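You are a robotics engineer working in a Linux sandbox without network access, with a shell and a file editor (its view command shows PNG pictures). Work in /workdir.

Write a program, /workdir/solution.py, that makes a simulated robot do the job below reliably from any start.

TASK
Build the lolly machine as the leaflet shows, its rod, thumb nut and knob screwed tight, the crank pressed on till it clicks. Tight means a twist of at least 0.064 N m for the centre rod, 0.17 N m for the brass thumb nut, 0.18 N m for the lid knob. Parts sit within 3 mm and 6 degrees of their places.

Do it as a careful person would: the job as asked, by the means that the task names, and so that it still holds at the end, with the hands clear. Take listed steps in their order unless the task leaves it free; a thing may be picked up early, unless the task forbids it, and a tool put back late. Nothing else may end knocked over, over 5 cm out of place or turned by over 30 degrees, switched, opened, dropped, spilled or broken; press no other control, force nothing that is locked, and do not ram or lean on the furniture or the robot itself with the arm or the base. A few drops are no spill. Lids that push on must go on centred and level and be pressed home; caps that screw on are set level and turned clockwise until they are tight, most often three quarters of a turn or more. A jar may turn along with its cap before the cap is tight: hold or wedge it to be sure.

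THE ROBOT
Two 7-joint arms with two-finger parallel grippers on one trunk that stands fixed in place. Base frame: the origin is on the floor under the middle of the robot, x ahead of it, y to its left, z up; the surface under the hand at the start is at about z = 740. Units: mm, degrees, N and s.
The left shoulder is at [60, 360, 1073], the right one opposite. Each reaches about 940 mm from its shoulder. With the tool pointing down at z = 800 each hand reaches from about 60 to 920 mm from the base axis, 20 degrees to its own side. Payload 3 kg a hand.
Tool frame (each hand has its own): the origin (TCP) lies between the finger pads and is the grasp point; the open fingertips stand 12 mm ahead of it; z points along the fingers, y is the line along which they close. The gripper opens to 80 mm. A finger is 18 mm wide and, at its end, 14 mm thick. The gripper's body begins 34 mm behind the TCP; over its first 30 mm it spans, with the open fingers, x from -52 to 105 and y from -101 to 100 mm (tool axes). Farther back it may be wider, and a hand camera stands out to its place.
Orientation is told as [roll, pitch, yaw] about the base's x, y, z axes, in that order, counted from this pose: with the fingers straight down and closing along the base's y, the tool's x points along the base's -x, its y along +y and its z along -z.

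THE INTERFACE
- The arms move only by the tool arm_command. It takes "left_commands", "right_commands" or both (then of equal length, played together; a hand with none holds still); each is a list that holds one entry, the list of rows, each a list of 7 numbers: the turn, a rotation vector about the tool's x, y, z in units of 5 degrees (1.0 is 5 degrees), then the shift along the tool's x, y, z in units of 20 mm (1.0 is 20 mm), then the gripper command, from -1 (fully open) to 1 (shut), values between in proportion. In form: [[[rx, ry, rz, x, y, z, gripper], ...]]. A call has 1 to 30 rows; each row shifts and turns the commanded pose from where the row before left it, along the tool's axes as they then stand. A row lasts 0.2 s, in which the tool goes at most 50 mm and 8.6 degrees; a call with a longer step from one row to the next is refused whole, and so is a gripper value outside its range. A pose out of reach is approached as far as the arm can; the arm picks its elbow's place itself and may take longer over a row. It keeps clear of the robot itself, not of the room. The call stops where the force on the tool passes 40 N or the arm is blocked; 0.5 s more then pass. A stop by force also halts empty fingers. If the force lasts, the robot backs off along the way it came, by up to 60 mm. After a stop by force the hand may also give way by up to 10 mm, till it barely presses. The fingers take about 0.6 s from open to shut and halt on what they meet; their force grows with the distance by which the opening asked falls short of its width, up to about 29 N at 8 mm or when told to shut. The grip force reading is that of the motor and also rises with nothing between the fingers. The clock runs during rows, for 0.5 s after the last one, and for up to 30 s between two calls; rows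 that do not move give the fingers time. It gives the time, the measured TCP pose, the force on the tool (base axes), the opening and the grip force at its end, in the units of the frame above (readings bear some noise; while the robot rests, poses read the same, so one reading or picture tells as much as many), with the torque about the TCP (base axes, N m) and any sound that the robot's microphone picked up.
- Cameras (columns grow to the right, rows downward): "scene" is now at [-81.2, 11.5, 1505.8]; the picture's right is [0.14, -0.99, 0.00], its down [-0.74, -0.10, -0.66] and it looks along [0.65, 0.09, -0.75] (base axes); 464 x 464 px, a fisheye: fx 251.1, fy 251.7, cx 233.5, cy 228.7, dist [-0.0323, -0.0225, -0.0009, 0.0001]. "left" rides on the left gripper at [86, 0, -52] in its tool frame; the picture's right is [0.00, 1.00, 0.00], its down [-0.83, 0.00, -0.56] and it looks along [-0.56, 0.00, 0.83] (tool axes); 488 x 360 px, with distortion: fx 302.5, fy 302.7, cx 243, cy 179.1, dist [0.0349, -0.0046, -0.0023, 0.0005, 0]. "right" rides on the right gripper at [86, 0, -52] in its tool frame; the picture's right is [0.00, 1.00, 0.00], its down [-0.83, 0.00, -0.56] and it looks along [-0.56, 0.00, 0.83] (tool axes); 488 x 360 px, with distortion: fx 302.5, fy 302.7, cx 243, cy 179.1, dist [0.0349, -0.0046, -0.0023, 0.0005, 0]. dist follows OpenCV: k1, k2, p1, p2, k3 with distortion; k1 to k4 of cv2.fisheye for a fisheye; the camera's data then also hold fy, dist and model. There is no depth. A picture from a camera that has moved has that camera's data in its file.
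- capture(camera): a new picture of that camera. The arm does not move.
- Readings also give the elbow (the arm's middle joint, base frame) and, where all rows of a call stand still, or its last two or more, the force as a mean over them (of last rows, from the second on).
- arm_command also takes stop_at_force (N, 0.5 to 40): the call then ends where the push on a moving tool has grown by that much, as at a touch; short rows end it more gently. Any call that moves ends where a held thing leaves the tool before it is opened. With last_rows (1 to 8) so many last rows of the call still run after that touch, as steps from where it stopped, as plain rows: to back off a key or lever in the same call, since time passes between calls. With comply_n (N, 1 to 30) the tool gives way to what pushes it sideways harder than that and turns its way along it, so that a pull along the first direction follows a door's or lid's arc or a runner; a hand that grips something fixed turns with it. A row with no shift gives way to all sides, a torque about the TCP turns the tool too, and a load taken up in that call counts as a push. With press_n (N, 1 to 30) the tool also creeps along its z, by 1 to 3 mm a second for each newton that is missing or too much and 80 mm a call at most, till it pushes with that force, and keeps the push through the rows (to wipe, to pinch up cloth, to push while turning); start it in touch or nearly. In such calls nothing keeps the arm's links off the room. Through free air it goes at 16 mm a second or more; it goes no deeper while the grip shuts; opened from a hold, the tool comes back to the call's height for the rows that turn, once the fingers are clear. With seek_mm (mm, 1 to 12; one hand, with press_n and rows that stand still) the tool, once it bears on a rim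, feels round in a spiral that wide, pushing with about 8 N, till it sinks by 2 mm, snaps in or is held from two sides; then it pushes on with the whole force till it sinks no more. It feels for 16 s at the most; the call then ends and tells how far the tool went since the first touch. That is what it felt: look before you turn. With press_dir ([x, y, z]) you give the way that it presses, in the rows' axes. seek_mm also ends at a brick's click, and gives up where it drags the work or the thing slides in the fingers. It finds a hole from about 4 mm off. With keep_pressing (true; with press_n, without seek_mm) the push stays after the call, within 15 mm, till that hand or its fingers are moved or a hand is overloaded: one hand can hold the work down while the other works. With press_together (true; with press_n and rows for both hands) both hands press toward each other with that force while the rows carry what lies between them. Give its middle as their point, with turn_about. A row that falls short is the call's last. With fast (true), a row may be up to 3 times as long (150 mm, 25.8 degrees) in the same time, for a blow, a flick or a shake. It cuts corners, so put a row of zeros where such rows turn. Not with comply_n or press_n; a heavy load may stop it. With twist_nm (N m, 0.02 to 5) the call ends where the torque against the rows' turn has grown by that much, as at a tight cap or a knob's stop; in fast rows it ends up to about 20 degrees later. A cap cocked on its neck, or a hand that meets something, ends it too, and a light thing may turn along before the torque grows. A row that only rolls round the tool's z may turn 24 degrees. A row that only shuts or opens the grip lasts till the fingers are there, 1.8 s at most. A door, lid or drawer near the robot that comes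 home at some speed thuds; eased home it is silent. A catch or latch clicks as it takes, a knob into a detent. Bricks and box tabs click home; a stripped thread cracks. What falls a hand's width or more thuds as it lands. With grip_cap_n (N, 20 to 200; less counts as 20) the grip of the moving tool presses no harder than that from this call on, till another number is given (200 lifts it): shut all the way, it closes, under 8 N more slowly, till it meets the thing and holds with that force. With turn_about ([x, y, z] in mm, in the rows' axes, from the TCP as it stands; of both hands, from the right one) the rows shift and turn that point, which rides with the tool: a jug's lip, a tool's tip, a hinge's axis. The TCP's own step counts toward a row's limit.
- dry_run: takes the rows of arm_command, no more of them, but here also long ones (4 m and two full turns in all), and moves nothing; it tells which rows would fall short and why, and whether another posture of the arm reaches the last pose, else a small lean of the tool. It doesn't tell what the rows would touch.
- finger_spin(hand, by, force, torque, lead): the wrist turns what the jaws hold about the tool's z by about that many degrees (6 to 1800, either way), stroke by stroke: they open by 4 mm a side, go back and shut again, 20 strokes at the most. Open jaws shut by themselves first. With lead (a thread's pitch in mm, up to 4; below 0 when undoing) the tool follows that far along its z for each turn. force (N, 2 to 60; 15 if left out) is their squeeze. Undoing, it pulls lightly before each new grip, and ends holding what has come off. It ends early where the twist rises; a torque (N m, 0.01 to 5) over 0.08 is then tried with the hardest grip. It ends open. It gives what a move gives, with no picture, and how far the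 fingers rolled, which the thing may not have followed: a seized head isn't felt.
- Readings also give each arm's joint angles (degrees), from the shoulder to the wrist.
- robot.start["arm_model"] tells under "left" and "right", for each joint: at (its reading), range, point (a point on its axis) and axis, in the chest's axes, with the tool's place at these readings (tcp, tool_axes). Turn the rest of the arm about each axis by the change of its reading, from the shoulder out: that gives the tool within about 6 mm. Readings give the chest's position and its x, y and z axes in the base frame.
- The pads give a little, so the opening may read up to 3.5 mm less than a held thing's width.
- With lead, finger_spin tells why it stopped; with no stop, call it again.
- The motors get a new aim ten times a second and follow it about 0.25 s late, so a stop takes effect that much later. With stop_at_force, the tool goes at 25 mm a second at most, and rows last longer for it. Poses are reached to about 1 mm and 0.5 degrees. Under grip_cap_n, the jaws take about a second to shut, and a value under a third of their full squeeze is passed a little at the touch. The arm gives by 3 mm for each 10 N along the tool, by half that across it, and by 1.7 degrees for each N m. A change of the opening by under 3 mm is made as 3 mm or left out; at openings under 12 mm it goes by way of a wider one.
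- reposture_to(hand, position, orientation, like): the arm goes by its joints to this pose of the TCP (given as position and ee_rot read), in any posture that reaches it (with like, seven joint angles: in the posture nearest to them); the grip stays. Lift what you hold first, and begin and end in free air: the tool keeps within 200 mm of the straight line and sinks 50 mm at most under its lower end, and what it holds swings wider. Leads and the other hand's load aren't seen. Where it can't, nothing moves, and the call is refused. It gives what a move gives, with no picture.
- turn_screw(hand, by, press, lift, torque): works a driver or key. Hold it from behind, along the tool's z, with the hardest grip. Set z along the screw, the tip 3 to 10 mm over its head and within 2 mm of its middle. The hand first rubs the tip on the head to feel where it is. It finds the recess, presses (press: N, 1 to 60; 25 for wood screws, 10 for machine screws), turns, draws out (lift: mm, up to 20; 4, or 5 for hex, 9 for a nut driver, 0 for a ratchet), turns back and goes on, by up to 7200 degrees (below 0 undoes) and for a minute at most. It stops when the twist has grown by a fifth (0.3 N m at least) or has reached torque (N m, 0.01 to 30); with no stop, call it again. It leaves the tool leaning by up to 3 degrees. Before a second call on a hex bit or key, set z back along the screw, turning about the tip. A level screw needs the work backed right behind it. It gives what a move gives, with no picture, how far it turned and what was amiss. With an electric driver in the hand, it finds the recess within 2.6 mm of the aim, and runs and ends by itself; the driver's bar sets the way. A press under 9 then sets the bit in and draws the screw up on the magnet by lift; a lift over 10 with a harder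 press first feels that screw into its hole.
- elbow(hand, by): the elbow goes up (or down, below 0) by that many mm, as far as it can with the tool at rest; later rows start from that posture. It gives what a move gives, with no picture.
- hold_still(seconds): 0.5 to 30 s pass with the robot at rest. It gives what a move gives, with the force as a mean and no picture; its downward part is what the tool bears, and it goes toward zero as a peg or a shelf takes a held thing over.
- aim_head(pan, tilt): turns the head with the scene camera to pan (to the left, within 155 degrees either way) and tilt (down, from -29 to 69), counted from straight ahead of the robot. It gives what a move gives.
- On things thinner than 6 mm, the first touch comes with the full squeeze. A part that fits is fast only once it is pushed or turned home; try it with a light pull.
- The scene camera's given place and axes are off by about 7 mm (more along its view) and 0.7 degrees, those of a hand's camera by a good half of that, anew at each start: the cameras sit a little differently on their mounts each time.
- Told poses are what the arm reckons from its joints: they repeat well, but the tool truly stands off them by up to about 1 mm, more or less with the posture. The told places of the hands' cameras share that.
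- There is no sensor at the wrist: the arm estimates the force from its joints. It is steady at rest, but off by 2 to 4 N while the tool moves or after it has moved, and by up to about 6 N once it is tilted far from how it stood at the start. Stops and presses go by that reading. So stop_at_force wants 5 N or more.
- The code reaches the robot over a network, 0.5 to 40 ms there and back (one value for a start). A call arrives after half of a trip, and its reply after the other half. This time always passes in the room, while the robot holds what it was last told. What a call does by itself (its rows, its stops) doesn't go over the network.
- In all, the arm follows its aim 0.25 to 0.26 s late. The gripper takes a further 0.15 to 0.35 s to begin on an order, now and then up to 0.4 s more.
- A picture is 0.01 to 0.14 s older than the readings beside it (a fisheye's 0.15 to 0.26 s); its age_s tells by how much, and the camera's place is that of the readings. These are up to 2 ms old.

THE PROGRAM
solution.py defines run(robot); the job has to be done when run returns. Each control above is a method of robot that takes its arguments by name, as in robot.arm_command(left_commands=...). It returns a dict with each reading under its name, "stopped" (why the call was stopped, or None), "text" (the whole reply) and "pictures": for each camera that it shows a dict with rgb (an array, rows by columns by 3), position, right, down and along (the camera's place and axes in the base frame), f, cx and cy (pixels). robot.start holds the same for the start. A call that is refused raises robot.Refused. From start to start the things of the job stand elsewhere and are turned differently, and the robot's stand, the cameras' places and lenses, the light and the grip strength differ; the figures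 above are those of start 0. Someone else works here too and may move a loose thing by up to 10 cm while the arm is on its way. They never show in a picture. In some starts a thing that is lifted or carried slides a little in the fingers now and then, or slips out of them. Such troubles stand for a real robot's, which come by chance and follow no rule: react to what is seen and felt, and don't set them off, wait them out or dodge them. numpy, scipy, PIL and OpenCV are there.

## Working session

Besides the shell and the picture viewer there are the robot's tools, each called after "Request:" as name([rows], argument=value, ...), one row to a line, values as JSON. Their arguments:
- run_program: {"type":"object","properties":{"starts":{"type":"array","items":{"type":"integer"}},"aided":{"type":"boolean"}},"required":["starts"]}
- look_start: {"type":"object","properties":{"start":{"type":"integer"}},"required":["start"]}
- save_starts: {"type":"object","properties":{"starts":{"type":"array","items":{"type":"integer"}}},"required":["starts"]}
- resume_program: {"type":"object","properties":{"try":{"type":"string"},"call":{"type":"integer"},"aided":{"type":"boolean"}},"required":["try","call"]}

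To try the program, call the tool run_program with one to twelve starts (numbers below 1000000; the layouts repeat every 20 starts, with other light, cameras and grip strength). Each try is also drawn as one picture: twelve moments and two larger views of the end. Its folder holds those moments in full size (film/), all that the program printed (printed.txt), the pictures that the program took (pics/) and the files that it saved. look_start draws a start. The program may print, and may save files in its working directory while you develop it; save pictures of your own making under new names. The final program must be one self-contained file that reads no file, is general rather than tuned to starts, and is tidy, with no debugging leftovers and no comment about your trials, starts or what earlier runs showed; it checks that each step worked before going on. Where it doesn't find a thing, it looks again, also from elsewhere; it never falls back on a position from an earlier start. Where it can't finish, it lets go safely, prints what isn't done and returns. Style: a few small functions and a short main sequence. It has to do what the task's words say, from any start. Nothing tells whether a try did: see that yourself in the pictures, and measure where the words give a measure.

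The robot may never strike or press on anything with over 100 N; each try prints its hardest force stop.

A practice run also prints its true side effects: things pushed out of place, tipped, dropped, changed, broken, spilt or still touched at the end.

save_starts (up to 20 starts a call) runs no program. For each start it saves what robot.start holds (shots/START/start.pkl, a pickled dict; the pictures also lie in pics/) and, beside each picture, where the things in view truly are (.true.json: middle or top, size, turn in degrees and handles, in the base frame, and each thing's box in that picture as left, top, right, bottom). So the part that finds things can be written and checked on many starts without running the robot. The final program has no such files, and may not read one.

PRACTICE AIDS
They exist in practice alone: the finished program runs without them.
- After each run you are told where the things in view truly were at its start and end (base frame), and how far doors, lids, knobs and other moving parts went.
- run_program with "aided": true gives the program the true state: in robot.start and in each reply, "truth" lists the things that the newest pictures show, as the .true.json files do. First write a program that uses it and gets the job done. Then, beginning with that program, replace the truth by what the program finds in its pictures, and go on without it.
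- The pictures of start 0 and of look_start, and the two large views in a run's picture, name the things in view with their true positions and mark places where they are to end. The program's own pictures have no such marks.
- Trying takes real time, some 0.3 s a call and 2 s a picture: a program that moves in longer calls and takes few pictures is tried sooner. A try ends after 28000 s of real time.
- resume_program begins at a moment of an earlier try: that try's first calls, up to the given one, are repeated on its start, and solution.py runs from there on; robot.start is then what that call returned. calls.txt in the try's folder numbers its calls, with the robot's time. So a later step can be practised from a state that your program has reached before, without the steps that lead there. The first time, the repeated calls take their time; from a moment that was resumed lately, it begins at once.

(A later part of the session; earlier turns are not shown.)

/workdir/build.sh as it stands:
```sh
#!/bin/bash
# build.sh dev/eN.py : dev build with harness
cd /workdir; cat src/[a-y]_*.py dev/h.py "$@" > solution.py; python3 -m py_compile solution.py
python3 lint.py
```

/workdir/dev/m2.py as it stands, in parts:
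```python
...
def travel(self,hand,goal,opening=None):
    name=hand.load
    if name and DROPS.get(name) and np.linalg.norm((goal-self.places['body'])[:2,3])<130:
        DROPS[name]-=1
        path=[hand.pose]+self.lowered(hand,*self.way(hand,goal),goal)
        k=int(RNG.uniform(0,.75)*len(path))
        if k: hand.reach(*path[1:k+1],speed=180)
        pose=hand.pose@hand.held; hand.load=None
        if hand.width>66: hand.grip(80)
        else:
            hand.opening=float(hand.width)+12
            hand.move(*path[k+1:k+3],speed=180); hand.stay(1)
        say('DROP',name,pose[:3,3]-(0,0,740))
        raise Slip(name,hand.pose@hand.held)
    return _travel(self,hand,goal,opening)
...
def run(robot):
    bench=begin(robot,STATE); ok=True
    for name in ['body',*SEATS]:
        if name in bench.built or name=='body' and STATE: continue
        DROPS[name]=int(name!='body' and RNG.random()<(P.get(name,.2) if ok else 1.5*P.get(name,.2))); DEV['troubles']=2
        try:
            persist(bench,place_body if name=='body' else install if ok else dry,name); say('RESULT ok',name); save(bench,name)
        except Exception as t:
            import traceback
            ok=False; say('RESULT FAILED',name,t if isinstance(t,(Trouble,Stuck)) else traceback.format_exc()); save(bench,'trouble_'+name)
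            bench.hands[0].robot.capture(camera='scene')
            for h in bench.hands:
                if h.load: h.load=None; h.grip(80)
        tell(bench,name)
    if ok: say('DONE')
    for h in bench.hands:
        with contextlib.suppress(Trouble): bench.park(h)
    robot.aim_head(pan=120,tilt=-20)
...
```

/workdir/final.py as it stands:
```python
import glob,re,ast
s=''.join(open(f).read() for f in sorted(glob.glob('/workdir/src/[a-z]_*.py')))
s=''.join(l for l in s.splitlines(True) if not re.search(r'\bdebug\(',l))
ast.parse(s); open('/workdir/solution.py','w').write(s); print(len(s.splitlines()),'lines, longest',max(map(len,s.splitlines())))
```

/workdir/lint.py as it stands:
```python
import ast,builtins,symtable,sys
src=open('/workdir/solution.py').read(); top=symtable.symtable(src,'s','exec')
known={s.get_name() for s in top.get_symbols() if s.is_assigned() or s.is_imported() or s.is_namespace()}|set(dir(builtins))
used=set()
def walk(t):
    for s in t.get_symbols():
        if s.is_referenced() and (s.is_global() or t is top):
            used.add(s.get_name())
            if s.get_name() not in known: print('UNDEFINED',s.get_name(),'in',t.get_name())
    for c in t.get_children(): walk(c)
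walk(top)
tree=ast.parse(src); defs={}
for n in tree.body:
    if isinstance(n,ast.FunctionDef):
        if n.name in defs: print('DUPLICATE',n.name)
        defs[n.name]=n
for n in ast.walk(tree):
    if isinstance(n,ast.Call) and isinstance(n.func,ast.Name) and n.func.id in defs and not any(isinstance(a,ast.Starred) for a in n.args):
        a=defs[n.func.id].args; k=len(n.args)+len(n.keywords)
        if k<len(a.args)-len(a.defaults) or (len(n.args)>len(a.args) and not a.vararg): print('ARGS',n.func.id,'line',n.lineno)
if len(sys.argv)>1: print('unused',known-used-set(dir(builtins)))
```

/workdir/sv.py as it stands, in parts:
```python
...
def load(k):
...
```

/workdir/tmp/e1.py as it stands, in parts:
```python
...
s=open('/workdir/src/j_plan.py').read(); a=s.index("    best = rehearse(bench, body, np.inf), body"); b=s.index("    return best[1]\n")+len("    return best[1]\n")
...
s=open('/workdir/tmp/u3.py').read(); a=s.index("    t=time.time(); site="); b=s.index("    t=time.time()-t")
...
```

Request:
resume_program(try="043_start150", call=57, aided=true)

```text
start 150: the program ran to its end; ended at 287 s after 111 calls; force stops 0; side effects: none; picture: runs/044_start150/film.png
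truly, at the start (base frame, mm): lolly machine body middle [811.0, 85.0, 798.0], turned 84.0 degrees; catch dish middle [444.0, 173.0, 749.0], turned -175.0 degrees; chute plate middle [638.0, 326.0, 752.0], turned -82.0 degrees; coin mechanism middle [409.0, 381.0, 771.0], turned -103.0 degrees; feed bowl middle [556.0, 163.0, 757.0], turned -90.0 degrees; portion rotor middle [448.0, 19.0, 750.0], turned 118.0 degrees; rotor guard middle [626.0, 54.0, 749.0], turned -148.0 degrees; globe seat middle [834.0, -76.0, 748.0], turned 23.0 degrees; clear globe middle [684.0, -270.0, 790.0], turned 107.0 degrees; globe top plate middle [411.0, -76.0, 749.0], turned 95.0 degrees; domed lid middle [672.0, -103.0, 756.0], turned 150.0 degrees; crank handle middle [655.0, 393.0, 748.0], turned -62.0 degrees; centre rod middle [398.0, 296.0, 838.0], turned -103.0 degrees; brass thumb nut middle [556.0, -52.0, 747.0], turned 97.0 degrees; lid knob middle [494.0, -192.0, 751.0], turned 130.0 degrees; timber parts holder middle [420.0, 389.0, 757.0], turned -103.0 degrees
truly, at the end (base frame, mm): lolly machine body middle [695.0, 191.0, 798.0], turned 180.0 degrees; catch dish middle [695.0, 250.0, 757.0], turned -40.0 degrees; chute plate middle [638.0, 326.0, 752.0], turned -82.0 degrees; feed bowl middle [556.0, 163.0, 757.0], turned -90.0 degrees; rotor guard middle [626.0, 54.0, 749.0], turned -148.0 degrees; lolly machine leaflet middle [882.0, 468.0, 873.0], turned -89.0 degrees
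```

```bash
cd /workdir && ./lr 044 0 400 170 | grep -v -e closer -e TOUCH | head -50
```

```text
[45 0s] site   18.56 [695. 165.] -180.0 20.46 56.17 [   0.    0.  119.   -0.   -0. -160.]
[49 134s] measure body d001 [-0.58 -0.14  0.    0.    0.    0.71] 0.05 0.05
[49 134s] TROUBLE the body is not where it was  [0. 0. 0.]
[50 134s] NOW body [910.0, 88.0, 798.0] 84.0 0 @ 50
[54 140s] search body d002 1.57
[68 161s] site   18.56 [695. 165.] -180.0 28.93 54.35 [  0.     0.   121.   -24.38  29.06  77.33]
[74 200s] measure body d006 [0.09 0.7  0.08 0.   0.   0.02] 0.66 0.66
[78 204s] measure body d007 [ 0.02 -0.11  0.11  0.    0.    0.08] 0.65 0.65
[84 210s] gripped body  5.4 6 [ 1.2 -0.2 -0.5]
[86 211s] load body d008 [ 0.05 -0.5   0.01 -0.    0.01 -0.09] 0.64 0.64 5.4 
[91 218s] load body d009 [-1.11 -0.01 -2.69  0.02 -5.61  5.18] 0.2 0.71 5.4 SLID
[93 221s] set down body  [ 0.6  -0.2   1.37 -0.1  -0.03  0.07] [-0.9  0.2 -8.3]
[99 228s] machine  d010 [0.17 1.21 0.01] 0.67
[99 228s] site   -6.44
[103 232s] machine  d011 [ 0.03 -0.09  0.02] 0.7
[103 232s] TRUTH body [ -0.22 -27.12  58.  ] yaw -0.03 tilt 0 [  0. 117.] @ 103
[103 232s] plan dish  left 17.17 24.4 0
[107 238s] measure dish d012 [-0.15 -0.92 -0.01  0.    0.    0.  ] 0.55 0.56
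[111 242s] measure dish d013 [-0.08  0.13  0.06  0.    0.    0.  ] 0.56 0.49
[117 248s] gripped dish  39.9 42 [-0.1 -0.3 -0.2]
[119 249s] load dish d014 [-0.64 -0.33  0.63  0.17 -0.01  0.1 ] 0.4 0.64 39.9 SLID
[124 256s] load dish d015 [-0.   -0.13  0.1   0.05 -0.09  0.  ] 0.55 0.59 39.9 
[124 256s] machine  d016 [ 0.16 -0.53 -0.26] 0.75
[128 260s] fed dish  [-0.2   0.15 19.82] [ 1.  -0.9 -0.3] 0
[131 262s] load dish d017 [-0.01  0.08 -0.03 -0.16  0.07  0.  ] 0.63 0.71 39.9 
[131 262s] machine  d018 [-0.34 -0.56  0.02] 0.46
[140 270s] fed dish  [-0.75  0.01  5.88] [ 0.1 -0.8  1.5] 0
[143 272s] load dish d019 [-0.01  0.02  0.01 -0.03  0.04  0.  ] 0.63 0.71 39.9 
[143 272s] machine  d020 [ 0.05  0.14 -0.19] 0.4
[149 278s] fed dish  [0.07 0.35 0.7 ] [ 0.5 -0.8  2.8] 0
[155 284s] machine  d021 [0.23 0.65 0.07] 0.56
[155 284s] inspect dish d022 [-0.24  0.26  0.52  0.19 -0.03 -0.  ] 0.61
[155 284s] TRUTH dish [  0.2  -85.81  17.  ] yaw 140.33 tilt 0 [ 8. 26.] @ 155
```

```bash
cd /workdir && python3 final.py && python3 lint.py x
```

```text
1814 lines, longest 136
unused {'run'}
```

Request:
run_program(starts=[162,172])

```text
start 162: the program ran to its end; ended at 1396 s after 790 calls; force stops 0; side effects: none; picture: runs/045_start162/film.png
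truly, at the start (base frame, mm): lolly machine body middle [647.0, -18.0, 798.0], turned -94.0 degrees; catch dish middle [795.0, -144.0, 749.0], turned -37.0 degrees; chute plate middle [447.0, -14.0, 752.0], turned -41.0 degrees; coin mechanism middle [496.0, 169.0, 771.0], turned -89.0 degrees; feed bowl middle [712.0, 156.0, 757.0], turned -131.0 degrees; portion rotor middle [670.0, 299.0, 750.0], turned -35.0 degrees; rotor guard middle [425.0, 176.0, 749.0], turned 3.0 degrees; globe seat middle [589.0, -395.0, 748.0], turned 45.0 degrees; clear globe middle [785.0, -305.0, 790.0], turned -35.0 degrees; globe top plate middle [721.0, -442.0, 749.0], turned 49.0 degrees; domed lid middle [668.0, -139.0, 756.0], turned 87.0 degrees; crank handle middle [602.0, 343.0, 748.0], turned 103.0 degrees; centre rod middle [506.0, 84.0, 838.0], turned -89.0 degrees; lid knob middle [569.0, -162.0, 751.0], turned -50.0 degrees; timber parts holder middle [505.0, 179.0, 757.0], turned -89.0 degrees
truly, at the end (base frame, mm): lolly machine body middle [673.0, -24.0, 798.0], turned -106.0 degrees; catch dish middle [616.0, -8.0, 757.0], turned -172.0 degrees; chute plate middle [640.0, -15.0, 780.0], turned -106.0 degrees; coin mechanism middle [639.0, -14.0, 817.0], turned -106.0 degrees; feed bowl middle [700.0, -31.0, 861.0], turned -12.0 degrees; portion rotor middle [699.0, -32.0, 859.0], turned 85.0 degrees; globe seat middle [700.0, -32.0, 881.0], turned -74.0 degrees; clear globe middle [700.0, -31.0, 932.0], turned -6.0 degrees; globe top plate middle [700.0, -32.0, 984.0], turned -168.0 degrees; domed lid middle [699.0, -32.0, 996.0], turned 71.0 degrees; crank handle middle [624.0, -10.0, 811.0], turned -106.0 degrees; centre rod middle [699.0, -32.0, 937.0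], turned 14.0 degrees; brass thumb nut middle [699.0, -32.0, 1000.0], turned 78.0 degrees; lid knob middle [699.0, -32.0, 1023.0], turned 171.0 degrees
The lolly machine is built.

start 172: the program ran to its end; ended at 1484 s after 823 calls; force stops 0; side effects: none; picture: runs/045_start172/film.png
truly, at the start (base frame, mm): lolly machine body middle [583.0, 88.0, 798.0], turned -96.0 degrees; catch dish middle [573.0, 252.0, 749.0], turned 5.0 degrees; chute plate middle [436.0, 75.0, 752.0], turned -126.0 degrees; coin mechanism middle [372.0, 276.0, 771.0], turned -90.0 degrees; feed bowl middle [654.0, 264.0, 757.0], turned -23.0 degrees; portion rotor middle [658.0, -47.0, 750.0], turned 62.0 degrees; rotor guard middle [618.0, 397.0, 749.0], turned -72.0 degrees; globe seat middle [597.0, -344.0, 748.0], turned -151.0 degrees; clear globe middle [499.0, -153.0, 790.0], turned 166.0 degrees; globe top plate middle [812.0, -188.0, 749.0], turned -63.0 degrees; domed lid middle [785.0, -33.0, 756.0], turned 110.0 degrees; crank handle middle [658.0, 188.0, 748.0], turned -3.0 degrees; centre rod middle [380.0, 191.0, 838.0], turned -90.0 degrees; lid knob middle [478.0, -19.0, 751.0], turned 59.0 degrees; timber parts holder middle [381.0, 286.0, 757.0], turned -90.0 degrees
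truly, at the end (base frame, mm): lolly machine body middle [598.0, 96.0, 798.0], turned -148.0 degrees; catch dish middle [566.0, 147.0, 757.0], turned -24.0 degrees; chute plate middle [579.0, 125.0, 780.0], turned -148.0 degrees; coin mechanism middle [579.0, 127.0, 817.0], turned -148.0 degrees; feed bowl middle [612.0, 74.0, 861.0], turned 143.0 degrees; portion rotor middle [612.0, 74.0, 859.0], turned -116.0 degrees; rotor guard middle [612.0, 73.0, 877.0], turned 78.0 degrees; globe seat middle [612.0, 74.0, 881.0], turned 64.0 degrees; clear globe middle [612.0, 74.0, 932.0], turned -176.0 degrees; domed lid middle [613.0, 74.0, 996.0], turned 83.0 degrees; crank handle middle [571.0, 139.0, 811.0], turned -148.0 degrees; centre rod middle [612.0, 73.0, 937.0], turned 65.0 degrees; lid knob middle [612.0, 73.0, 1023.0], turned 62.0 degrees
The lolly machine is built.
```

View /workdir/runs/045_start162/film.png

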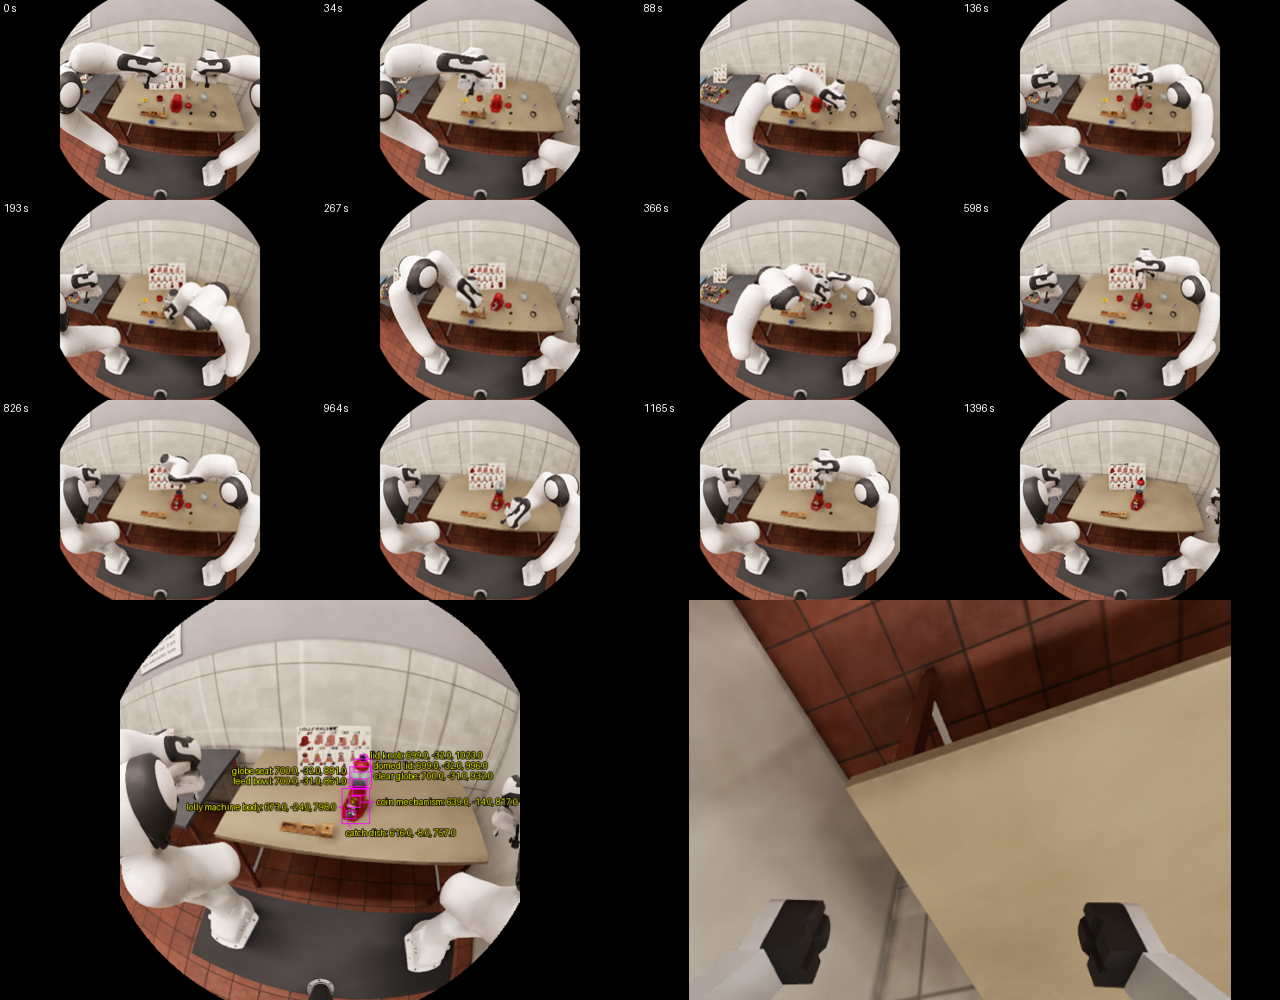

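```bash
cd /workdir && cp solution.py old/solution_045.py; cp -r src old/src_045; OMP_NUM_THREADS=1 python3 - <<'E'
import glob,re,collections,numpy as np
np.set_printoptions(precision=1,suppress=True)
r=collections.defaultdict(list); P=collections.defaultdict(list)
for f in sorted(glob.glob('/workdir/runs/043*/log.txt')):
    c=collections.Counter()
    for l in open(f):
        m=re.match(r'\[(\d+) \d+s\] TRUTH (\w+) \[(.*?)\] yaw (\S+) tilt (\S+) \[(.*?)\]',l)
        if m: r[m.group(2)].append([*map(float,m.group(3).split()),float(m.group(4)),float(m.group(5)),*map(float,m.group(6).split())])
        m=re.match(r'\[(\d+) \d+s\] (fed|slotted) (\w+)',l)
        if m: c[m.group(3)]+=1
    for n in c: P[n].append(c[n])
for n,v in r.items():
    v=np.array(v); print(n,v.min(0),v.max(0),P[n])
E
grep -h "finger_spin" runs/043_start14[05]/log.txt | cut -c1-330 | head -12
```

```text
body [ -1.5 -28.8  58.   -2.2   0.    0.  117. ] [  1.8 -24.1  58.    1.5   0.    0.  117. ] []
dish [ -0.7 -86.5   9.1 -58.8   0.    0.   18. ] [ 31.7 445.6  17.  159.7   0.    8.   26. ] [4, 2, 2, 2, 3, 1, 2, 2, 2, 2, 2]
chute [ -1.5 -62.5  40.   -0.6   0.   25.   54. ] [  1.  -60.8  40.    0.2   2.   26.   54. ] [1, 1, 1, 1, 1, 1, 1, 1, 1, 1, 1]
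coin [ -1.2 -63.   77.   -0.5  90.   53.  100. ] [  1.4 -61.3  77.    0.5  92.   54.  100. ] [1, 1, 1, 1, 1, 1, 1, 1, 1, 1, 1]
crank [ -1.  -78.   71.   -0.4  92.   62.   79. ] [  0.5 -76.9  71.    0.3  92.   62.   80. ] [2, 2, 2, 2, 2, 2, 2, 3, 2, 2, 3]
rod [ -1.5  -1.5 197.  -89.5   0.  105.  289. ] [  0.5   1.5 197.  153.4   0.  105.  289. ] [2, 2, 2, 2, 2, 2, 2, 2, 2, 2, 2]
bowl [  -1.6   -2.1  121.  -171.2    0.   105.   138. ] [  0.7   2.1 121.  150.5   0.  105.  138. ] [3, 2, 2, 2, 3, 2, 2, 5, 3, 2, 2]
rotor [  -0.5   -1.   119.  -107.2    0.   109.   129. ] [  0.5   1.4 119.  164.1   0.  109.  129. ] [2, 2, 3, 3, 2, 2, 3, 2, 2, 3, 3]
guard [  -2.3   -1.1  137.  -161.6    0.   129.   146. ] [  0.6   1.4 137.  179.8   0.  129.  146. ] [2, 3, 3, 3, 2, 2, 2, 3, 2, 2, 2]
seat [  -2.5   -1.2  141.  -166.2    0.   133.   149. ] [  1.1   1.7 141.  169.6   0.  133.  149. ] [2, 2, 2, 2, 2, 2, 2, 2, 3, 2, 2]
globe [  -2.    -2.2  192.  -154.6    0.   142.   242. ] [  1.9   2.1 192.  169.3   0.  142.  242. ] [3, 5, 3, 11, 3, 2, 2, 3, 3, 3, 2]
plate [  -1.3   -1.1  244.  -172.1    0.   236.   253. ] [  1.4   2.3 244.  171.8   0.  236.  253. ] [2, 5, 3, 2, 2, 3, 6, 6, 2, 2, 2]
nut [  -1.2   -0.8  260.  -159.7    0.   253.   267. ] [  0.7   1.2 260.  168.1   0.  253.  267. ] [2, 6, 5, 2, 2, 3, 4, 2, 3, 2, 2]
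lid [  -1.2   -0.9  256.  -123.6    0.   240.   272. ] [  2.4   3.4 256.  178.1   0.  240.  272. ] [2, 2, 2, 2, 2, 2, 3, 2, 2, 2, 2]
knob [  -0.9   -0.8  283.  -170.7    0.   272.   293. ] [  1.3   0.9 283.  178.2   0.  272.  293. ] [2, 2, 3, 2, 2, 4, 5, 2, 9, 2, 2]
[371 519s]    > finger_spin fingers rolled: 720.0 | strokes: 5
[377 572s]    > finger_spin fingers rolled: 720.0 | strokes: 5
[380 632s]    > finger_spin fingers rolled: 675.0 | strokes: 6 | stopped: the twist at the wrist rose to the torque asked for
[386 648s]    > finger_spin fingers rolled: 2.0 | strokes: 2 | stopped: the twist at the wrist rose to the torque asked for
[662 1048s]    > finger_spin fingers rolled: 720.0 | strokes: 5
[668 1103s]    > finger_spin fingers rolled: 720.0 | strokes: 5
[674 1157s]    > finger_spin fingers rolled: 720.0 | strokes: 5
[677 1180s]    > finger_spin fingers rolled: 2.0 | strokes: 2 | stopped: the twist at the wrist rose to the torque asked for
[680 1194s]    > finger_spin fingers rolled: 2.0 | strokes: 2 | stopped: the twist at the wrist rose to the torque asked for
[764 1356s]    > finger_spin fingers rolled: 720.0 | strokes: 5
[770 1397s]    > finger_spin fingers rolled: 369.0 | strokes: 4 | stopped: the twist at the wrist rose to the torque asked for
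[773 1411s]    > finger_spin fingers rolled: 1.0 | strokes: 2 | stopped: the twist at the wrist rose to the torque asked for
```

```bash
cd /workdir && ls runs/004_start0/*.pkl | xargs -n1 basename | tr '\n' ' '; python3 -c "
import json
d=json.load(open('shots/0/pics/000_scene.true.json'))
d=d if isinstance(d,list) else d.get('things',d)
for t in d:
    if any(k in t['name'] for k in ('bowl','guard','crank')): print(t)
"
```

```text
body_15_32.pkl body_25_122.pkl body_30_32.pkl body_45_-10.pkl body_45_75.pkl body_60_32.pkl body_90_32.pkl bowl_35_-60.pkl bowl_50_0.pkl bowl_90_0.pkl chute_35_-90.pkl chute_50_-60.pkl chute_60_-140.pkl chute_90_0.pkl coin_30_0.pkl coin_45_-90.pkl coin_55_0.pkl coin_90_0.pkl crank_35_80.pkl crank_50_50.pkl crank_90_0.pkl dish_35_-60.pkl dish_50_0.pkl dish_90_0.pkl globe_25_0.pkl globe_50_0.pkl globe_90_0.pkl guard_35_-90.pkl guard_50_-60.pkl guard_90_0.pkl knob_35_30.pkl knob_50_0.pkl knob_90_0.pkl lid_35_60.pkl lid_50_0.pkl lid_90_0.pkl nut_35_80.pkl nut_50_0.pkl nut_90_0.pkl plate_35_60.pkl plate_50_0.pkl plate_90_0.pkl rod_10_0.pkl rodlow_20_-10.pkl rotor_35_80.pkl rotor_50_0.pkl rotor_90_0.pkl seat_35_60.pkl seat_50_0.pkl seat_90_0.pkl {'name': 'feed bowl', 'centre': [622.0, 395.0, 757.0], 'size': [65.0, 65.0, 33.0], 'yaw': -34.0, 'tilt': 0, 'foot_top_z': [740.0, 773.0], 'box': [158, 205, 173, 221]}
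{'name': 'rotor guard', 'centre': [701.0, 242.0, 749.0], 'size': [55.0, 55.0, 17.0], 'yaw': 65.0, 'tilt': 0, 'foot_top_z': [740.0, 757.0], 'box': [198, 201, 210, 210]}
{'name': 'crank handle', 'centre': [641.0, -6.0, 748.0], 'size': [40.0, 16.0, 22.0], 'yaw': 41.0, 'tilt': 104, 'foot_top_z': [737.0, 758.0]}
```

```bash
cd /workdir && ls runs/00[1-3]*/ | head -30; OMP_NUM_THREADS=1 python3 - <<'E'
import pickle,cv2,numpy as np,glob
ims=[]
for n in 'bowl_90_0 rotor_90_0 guard_90_0 plate_90_0 body_90_32 bowl_35_-60'.split():
    d=pickle.load(open('/workdir/runs/004_start0/%s.pkl'%n,'rb'))
    d=d if 'rgb' in d else [v for v in (d.values() if isinstance(d,dict) else d) if isinstance(v,dict) and 'rgb' in v][0]
    im=d['rgb'][40:320,104:384,::-1]; ims.append(cv2.resize(im,(220,220),interpolation=cv2.INTER_AREA))
cv2.imwrite('/workdir/tmp/m.png',np.hstack(ims))
E
ls tmp/*.png | head -30
```

```text
runs/002_start1/:
pics

runs/003_start16/:
all.pkl
all.png
calls.txt
film.png
l00.pkl
l00.png
l01.pkl
l01.png
l02.pkl
l02.png
l03.pkl
l03.png
l10.pkl
l10.png
l11.pkl
l11.png
l12.pkl
l12.png
l13.pkl
l13.png
l20.pkl
l20.png
l21.pkl
l21.png
l22.pkl
l22.png
tmp/m.png
tmp/m0.png
tmp/m1.png
tmp/m2.png
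```

View /workdir/tmp/m.png

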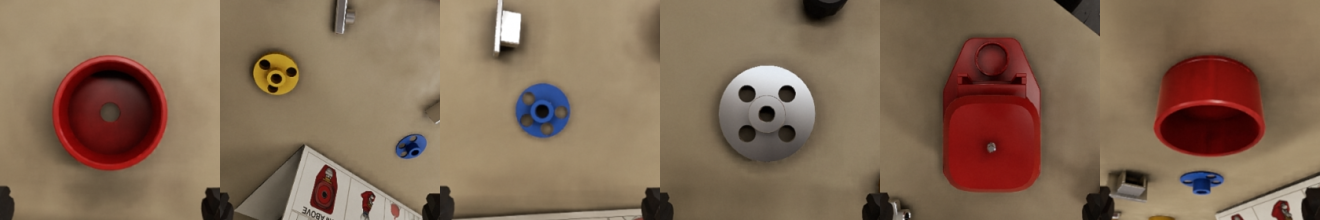

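```bash
cd /workdir && python3 -c "
import cv2
a=cv2.imread('runs/003_start16/all.png'); print(a.shape)
import glob; print([f.split('/')[-1] for f in glob.glob('runs/003_start16/*.png')], cv2.imread('runs/003_start16/l00.png').shape)
import numpy as np
ims=[cv2.imread('runs/003_start16/l%d%d.png'%(i,j)) for i in range(3) for j in range(4)]
ims=[cv2.resize(i,(366,270),interpolation=cv2.INTER_AREA) for i in ims]
cv2.imwrite('tmp/m.png',np.vstack([np.hstack(ims[k:k+4]) for k in (0,4,8)]))
"
```

```text
(360, 488, 3)
['l21.png', 'l10.png', 'l02.png', 'l03.png', 'l20.png', 'l22.png', 'l01.png', 'l23.png', 'l13.png', 'all.png', 'l00.png', 'l11.png', 'l12.png', 'film.png'] (360, 488, 3)
```

View /workdir/tmp/m.png

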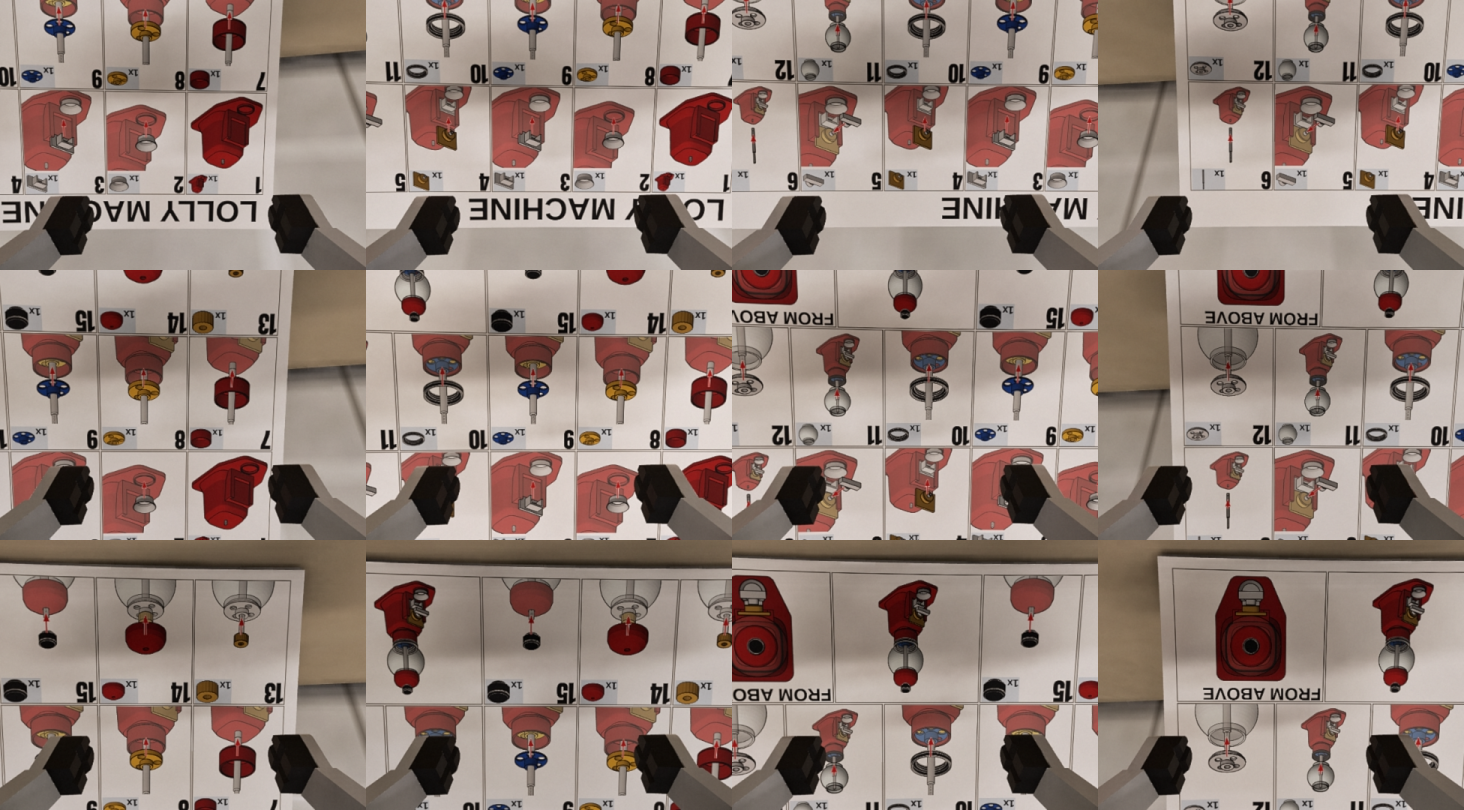

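```bash
cd /workdir && cat > tmp/u8.py <<'E'
import glob,re,collections,os
for f in sorted(glob.glob('/workdir/runs/%s*/log.txt'%os.environ.get('R','0[34]'))):
    t0=0;prev='';out=[]
    for l in open(f):
        m=re.match(r'\[(\d+) (\d+)s\] (.*)',l)
        if not m: continue
        t=int(m.group(2)); s=m.group(3)
        if s.startswith('gripped'): t0=t
        k=re.match(r'TROUBLE the (\w+) slipped.*\[(.*)\]',s)
        if k and not prev.startswith('DROP'): out.append('%s +%ds h%d'%(k.group(1),t-t0,float(k.group(2).split()[2])-740))
        if '>' not in s: prev=s
    if out: print(f.split('/')[-2][:3],f.split('/')[-2][-3:],*out,sep=' | ')
E
python3 - < tmp/u8.py
```

```text
034 | 107 | coin +1s h74
036 | 110 | chute +5s h172
037 | 110 | knob +5s h334
038 | 112 | coin +5s h113
038 | 114 | lid +3s h104
038 | 116 | knob +3s h188
038 | 117 | crank +2s h30
039 | 120 | knob +5s h36 | knob +4s h58
039 | 123 | body +5s h37
039 | 126 | rotor +4s h47
039 | 127 | chute +2s h20
042 | 128 | nut +5s h63
042 | 130 | globe +4s h71
042 | 135 | nut +3s h88
042 | 137 | crank +5s h45
043 | 144 | seat +4s h131
043 | 147 | dish +22s h22
043 | 161 | seat +4s h44
```

```bash
cd /workdir && sed -i 's/RNG.uniform(0,.75)/RNG.uniform(0,.85)/; s/^P=dict.*/P=dict(chute=.4,coin=.4,rod=.5,globe=.4,knob=.4,nut=.4,crank=.4)/; s/P.get(name,.2)/P.get(name,.3)/g; s/1.5\*P.get/P.get/' dev/m2.py && ./build.sh dev/m2.py
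```

```text
(no output)
```

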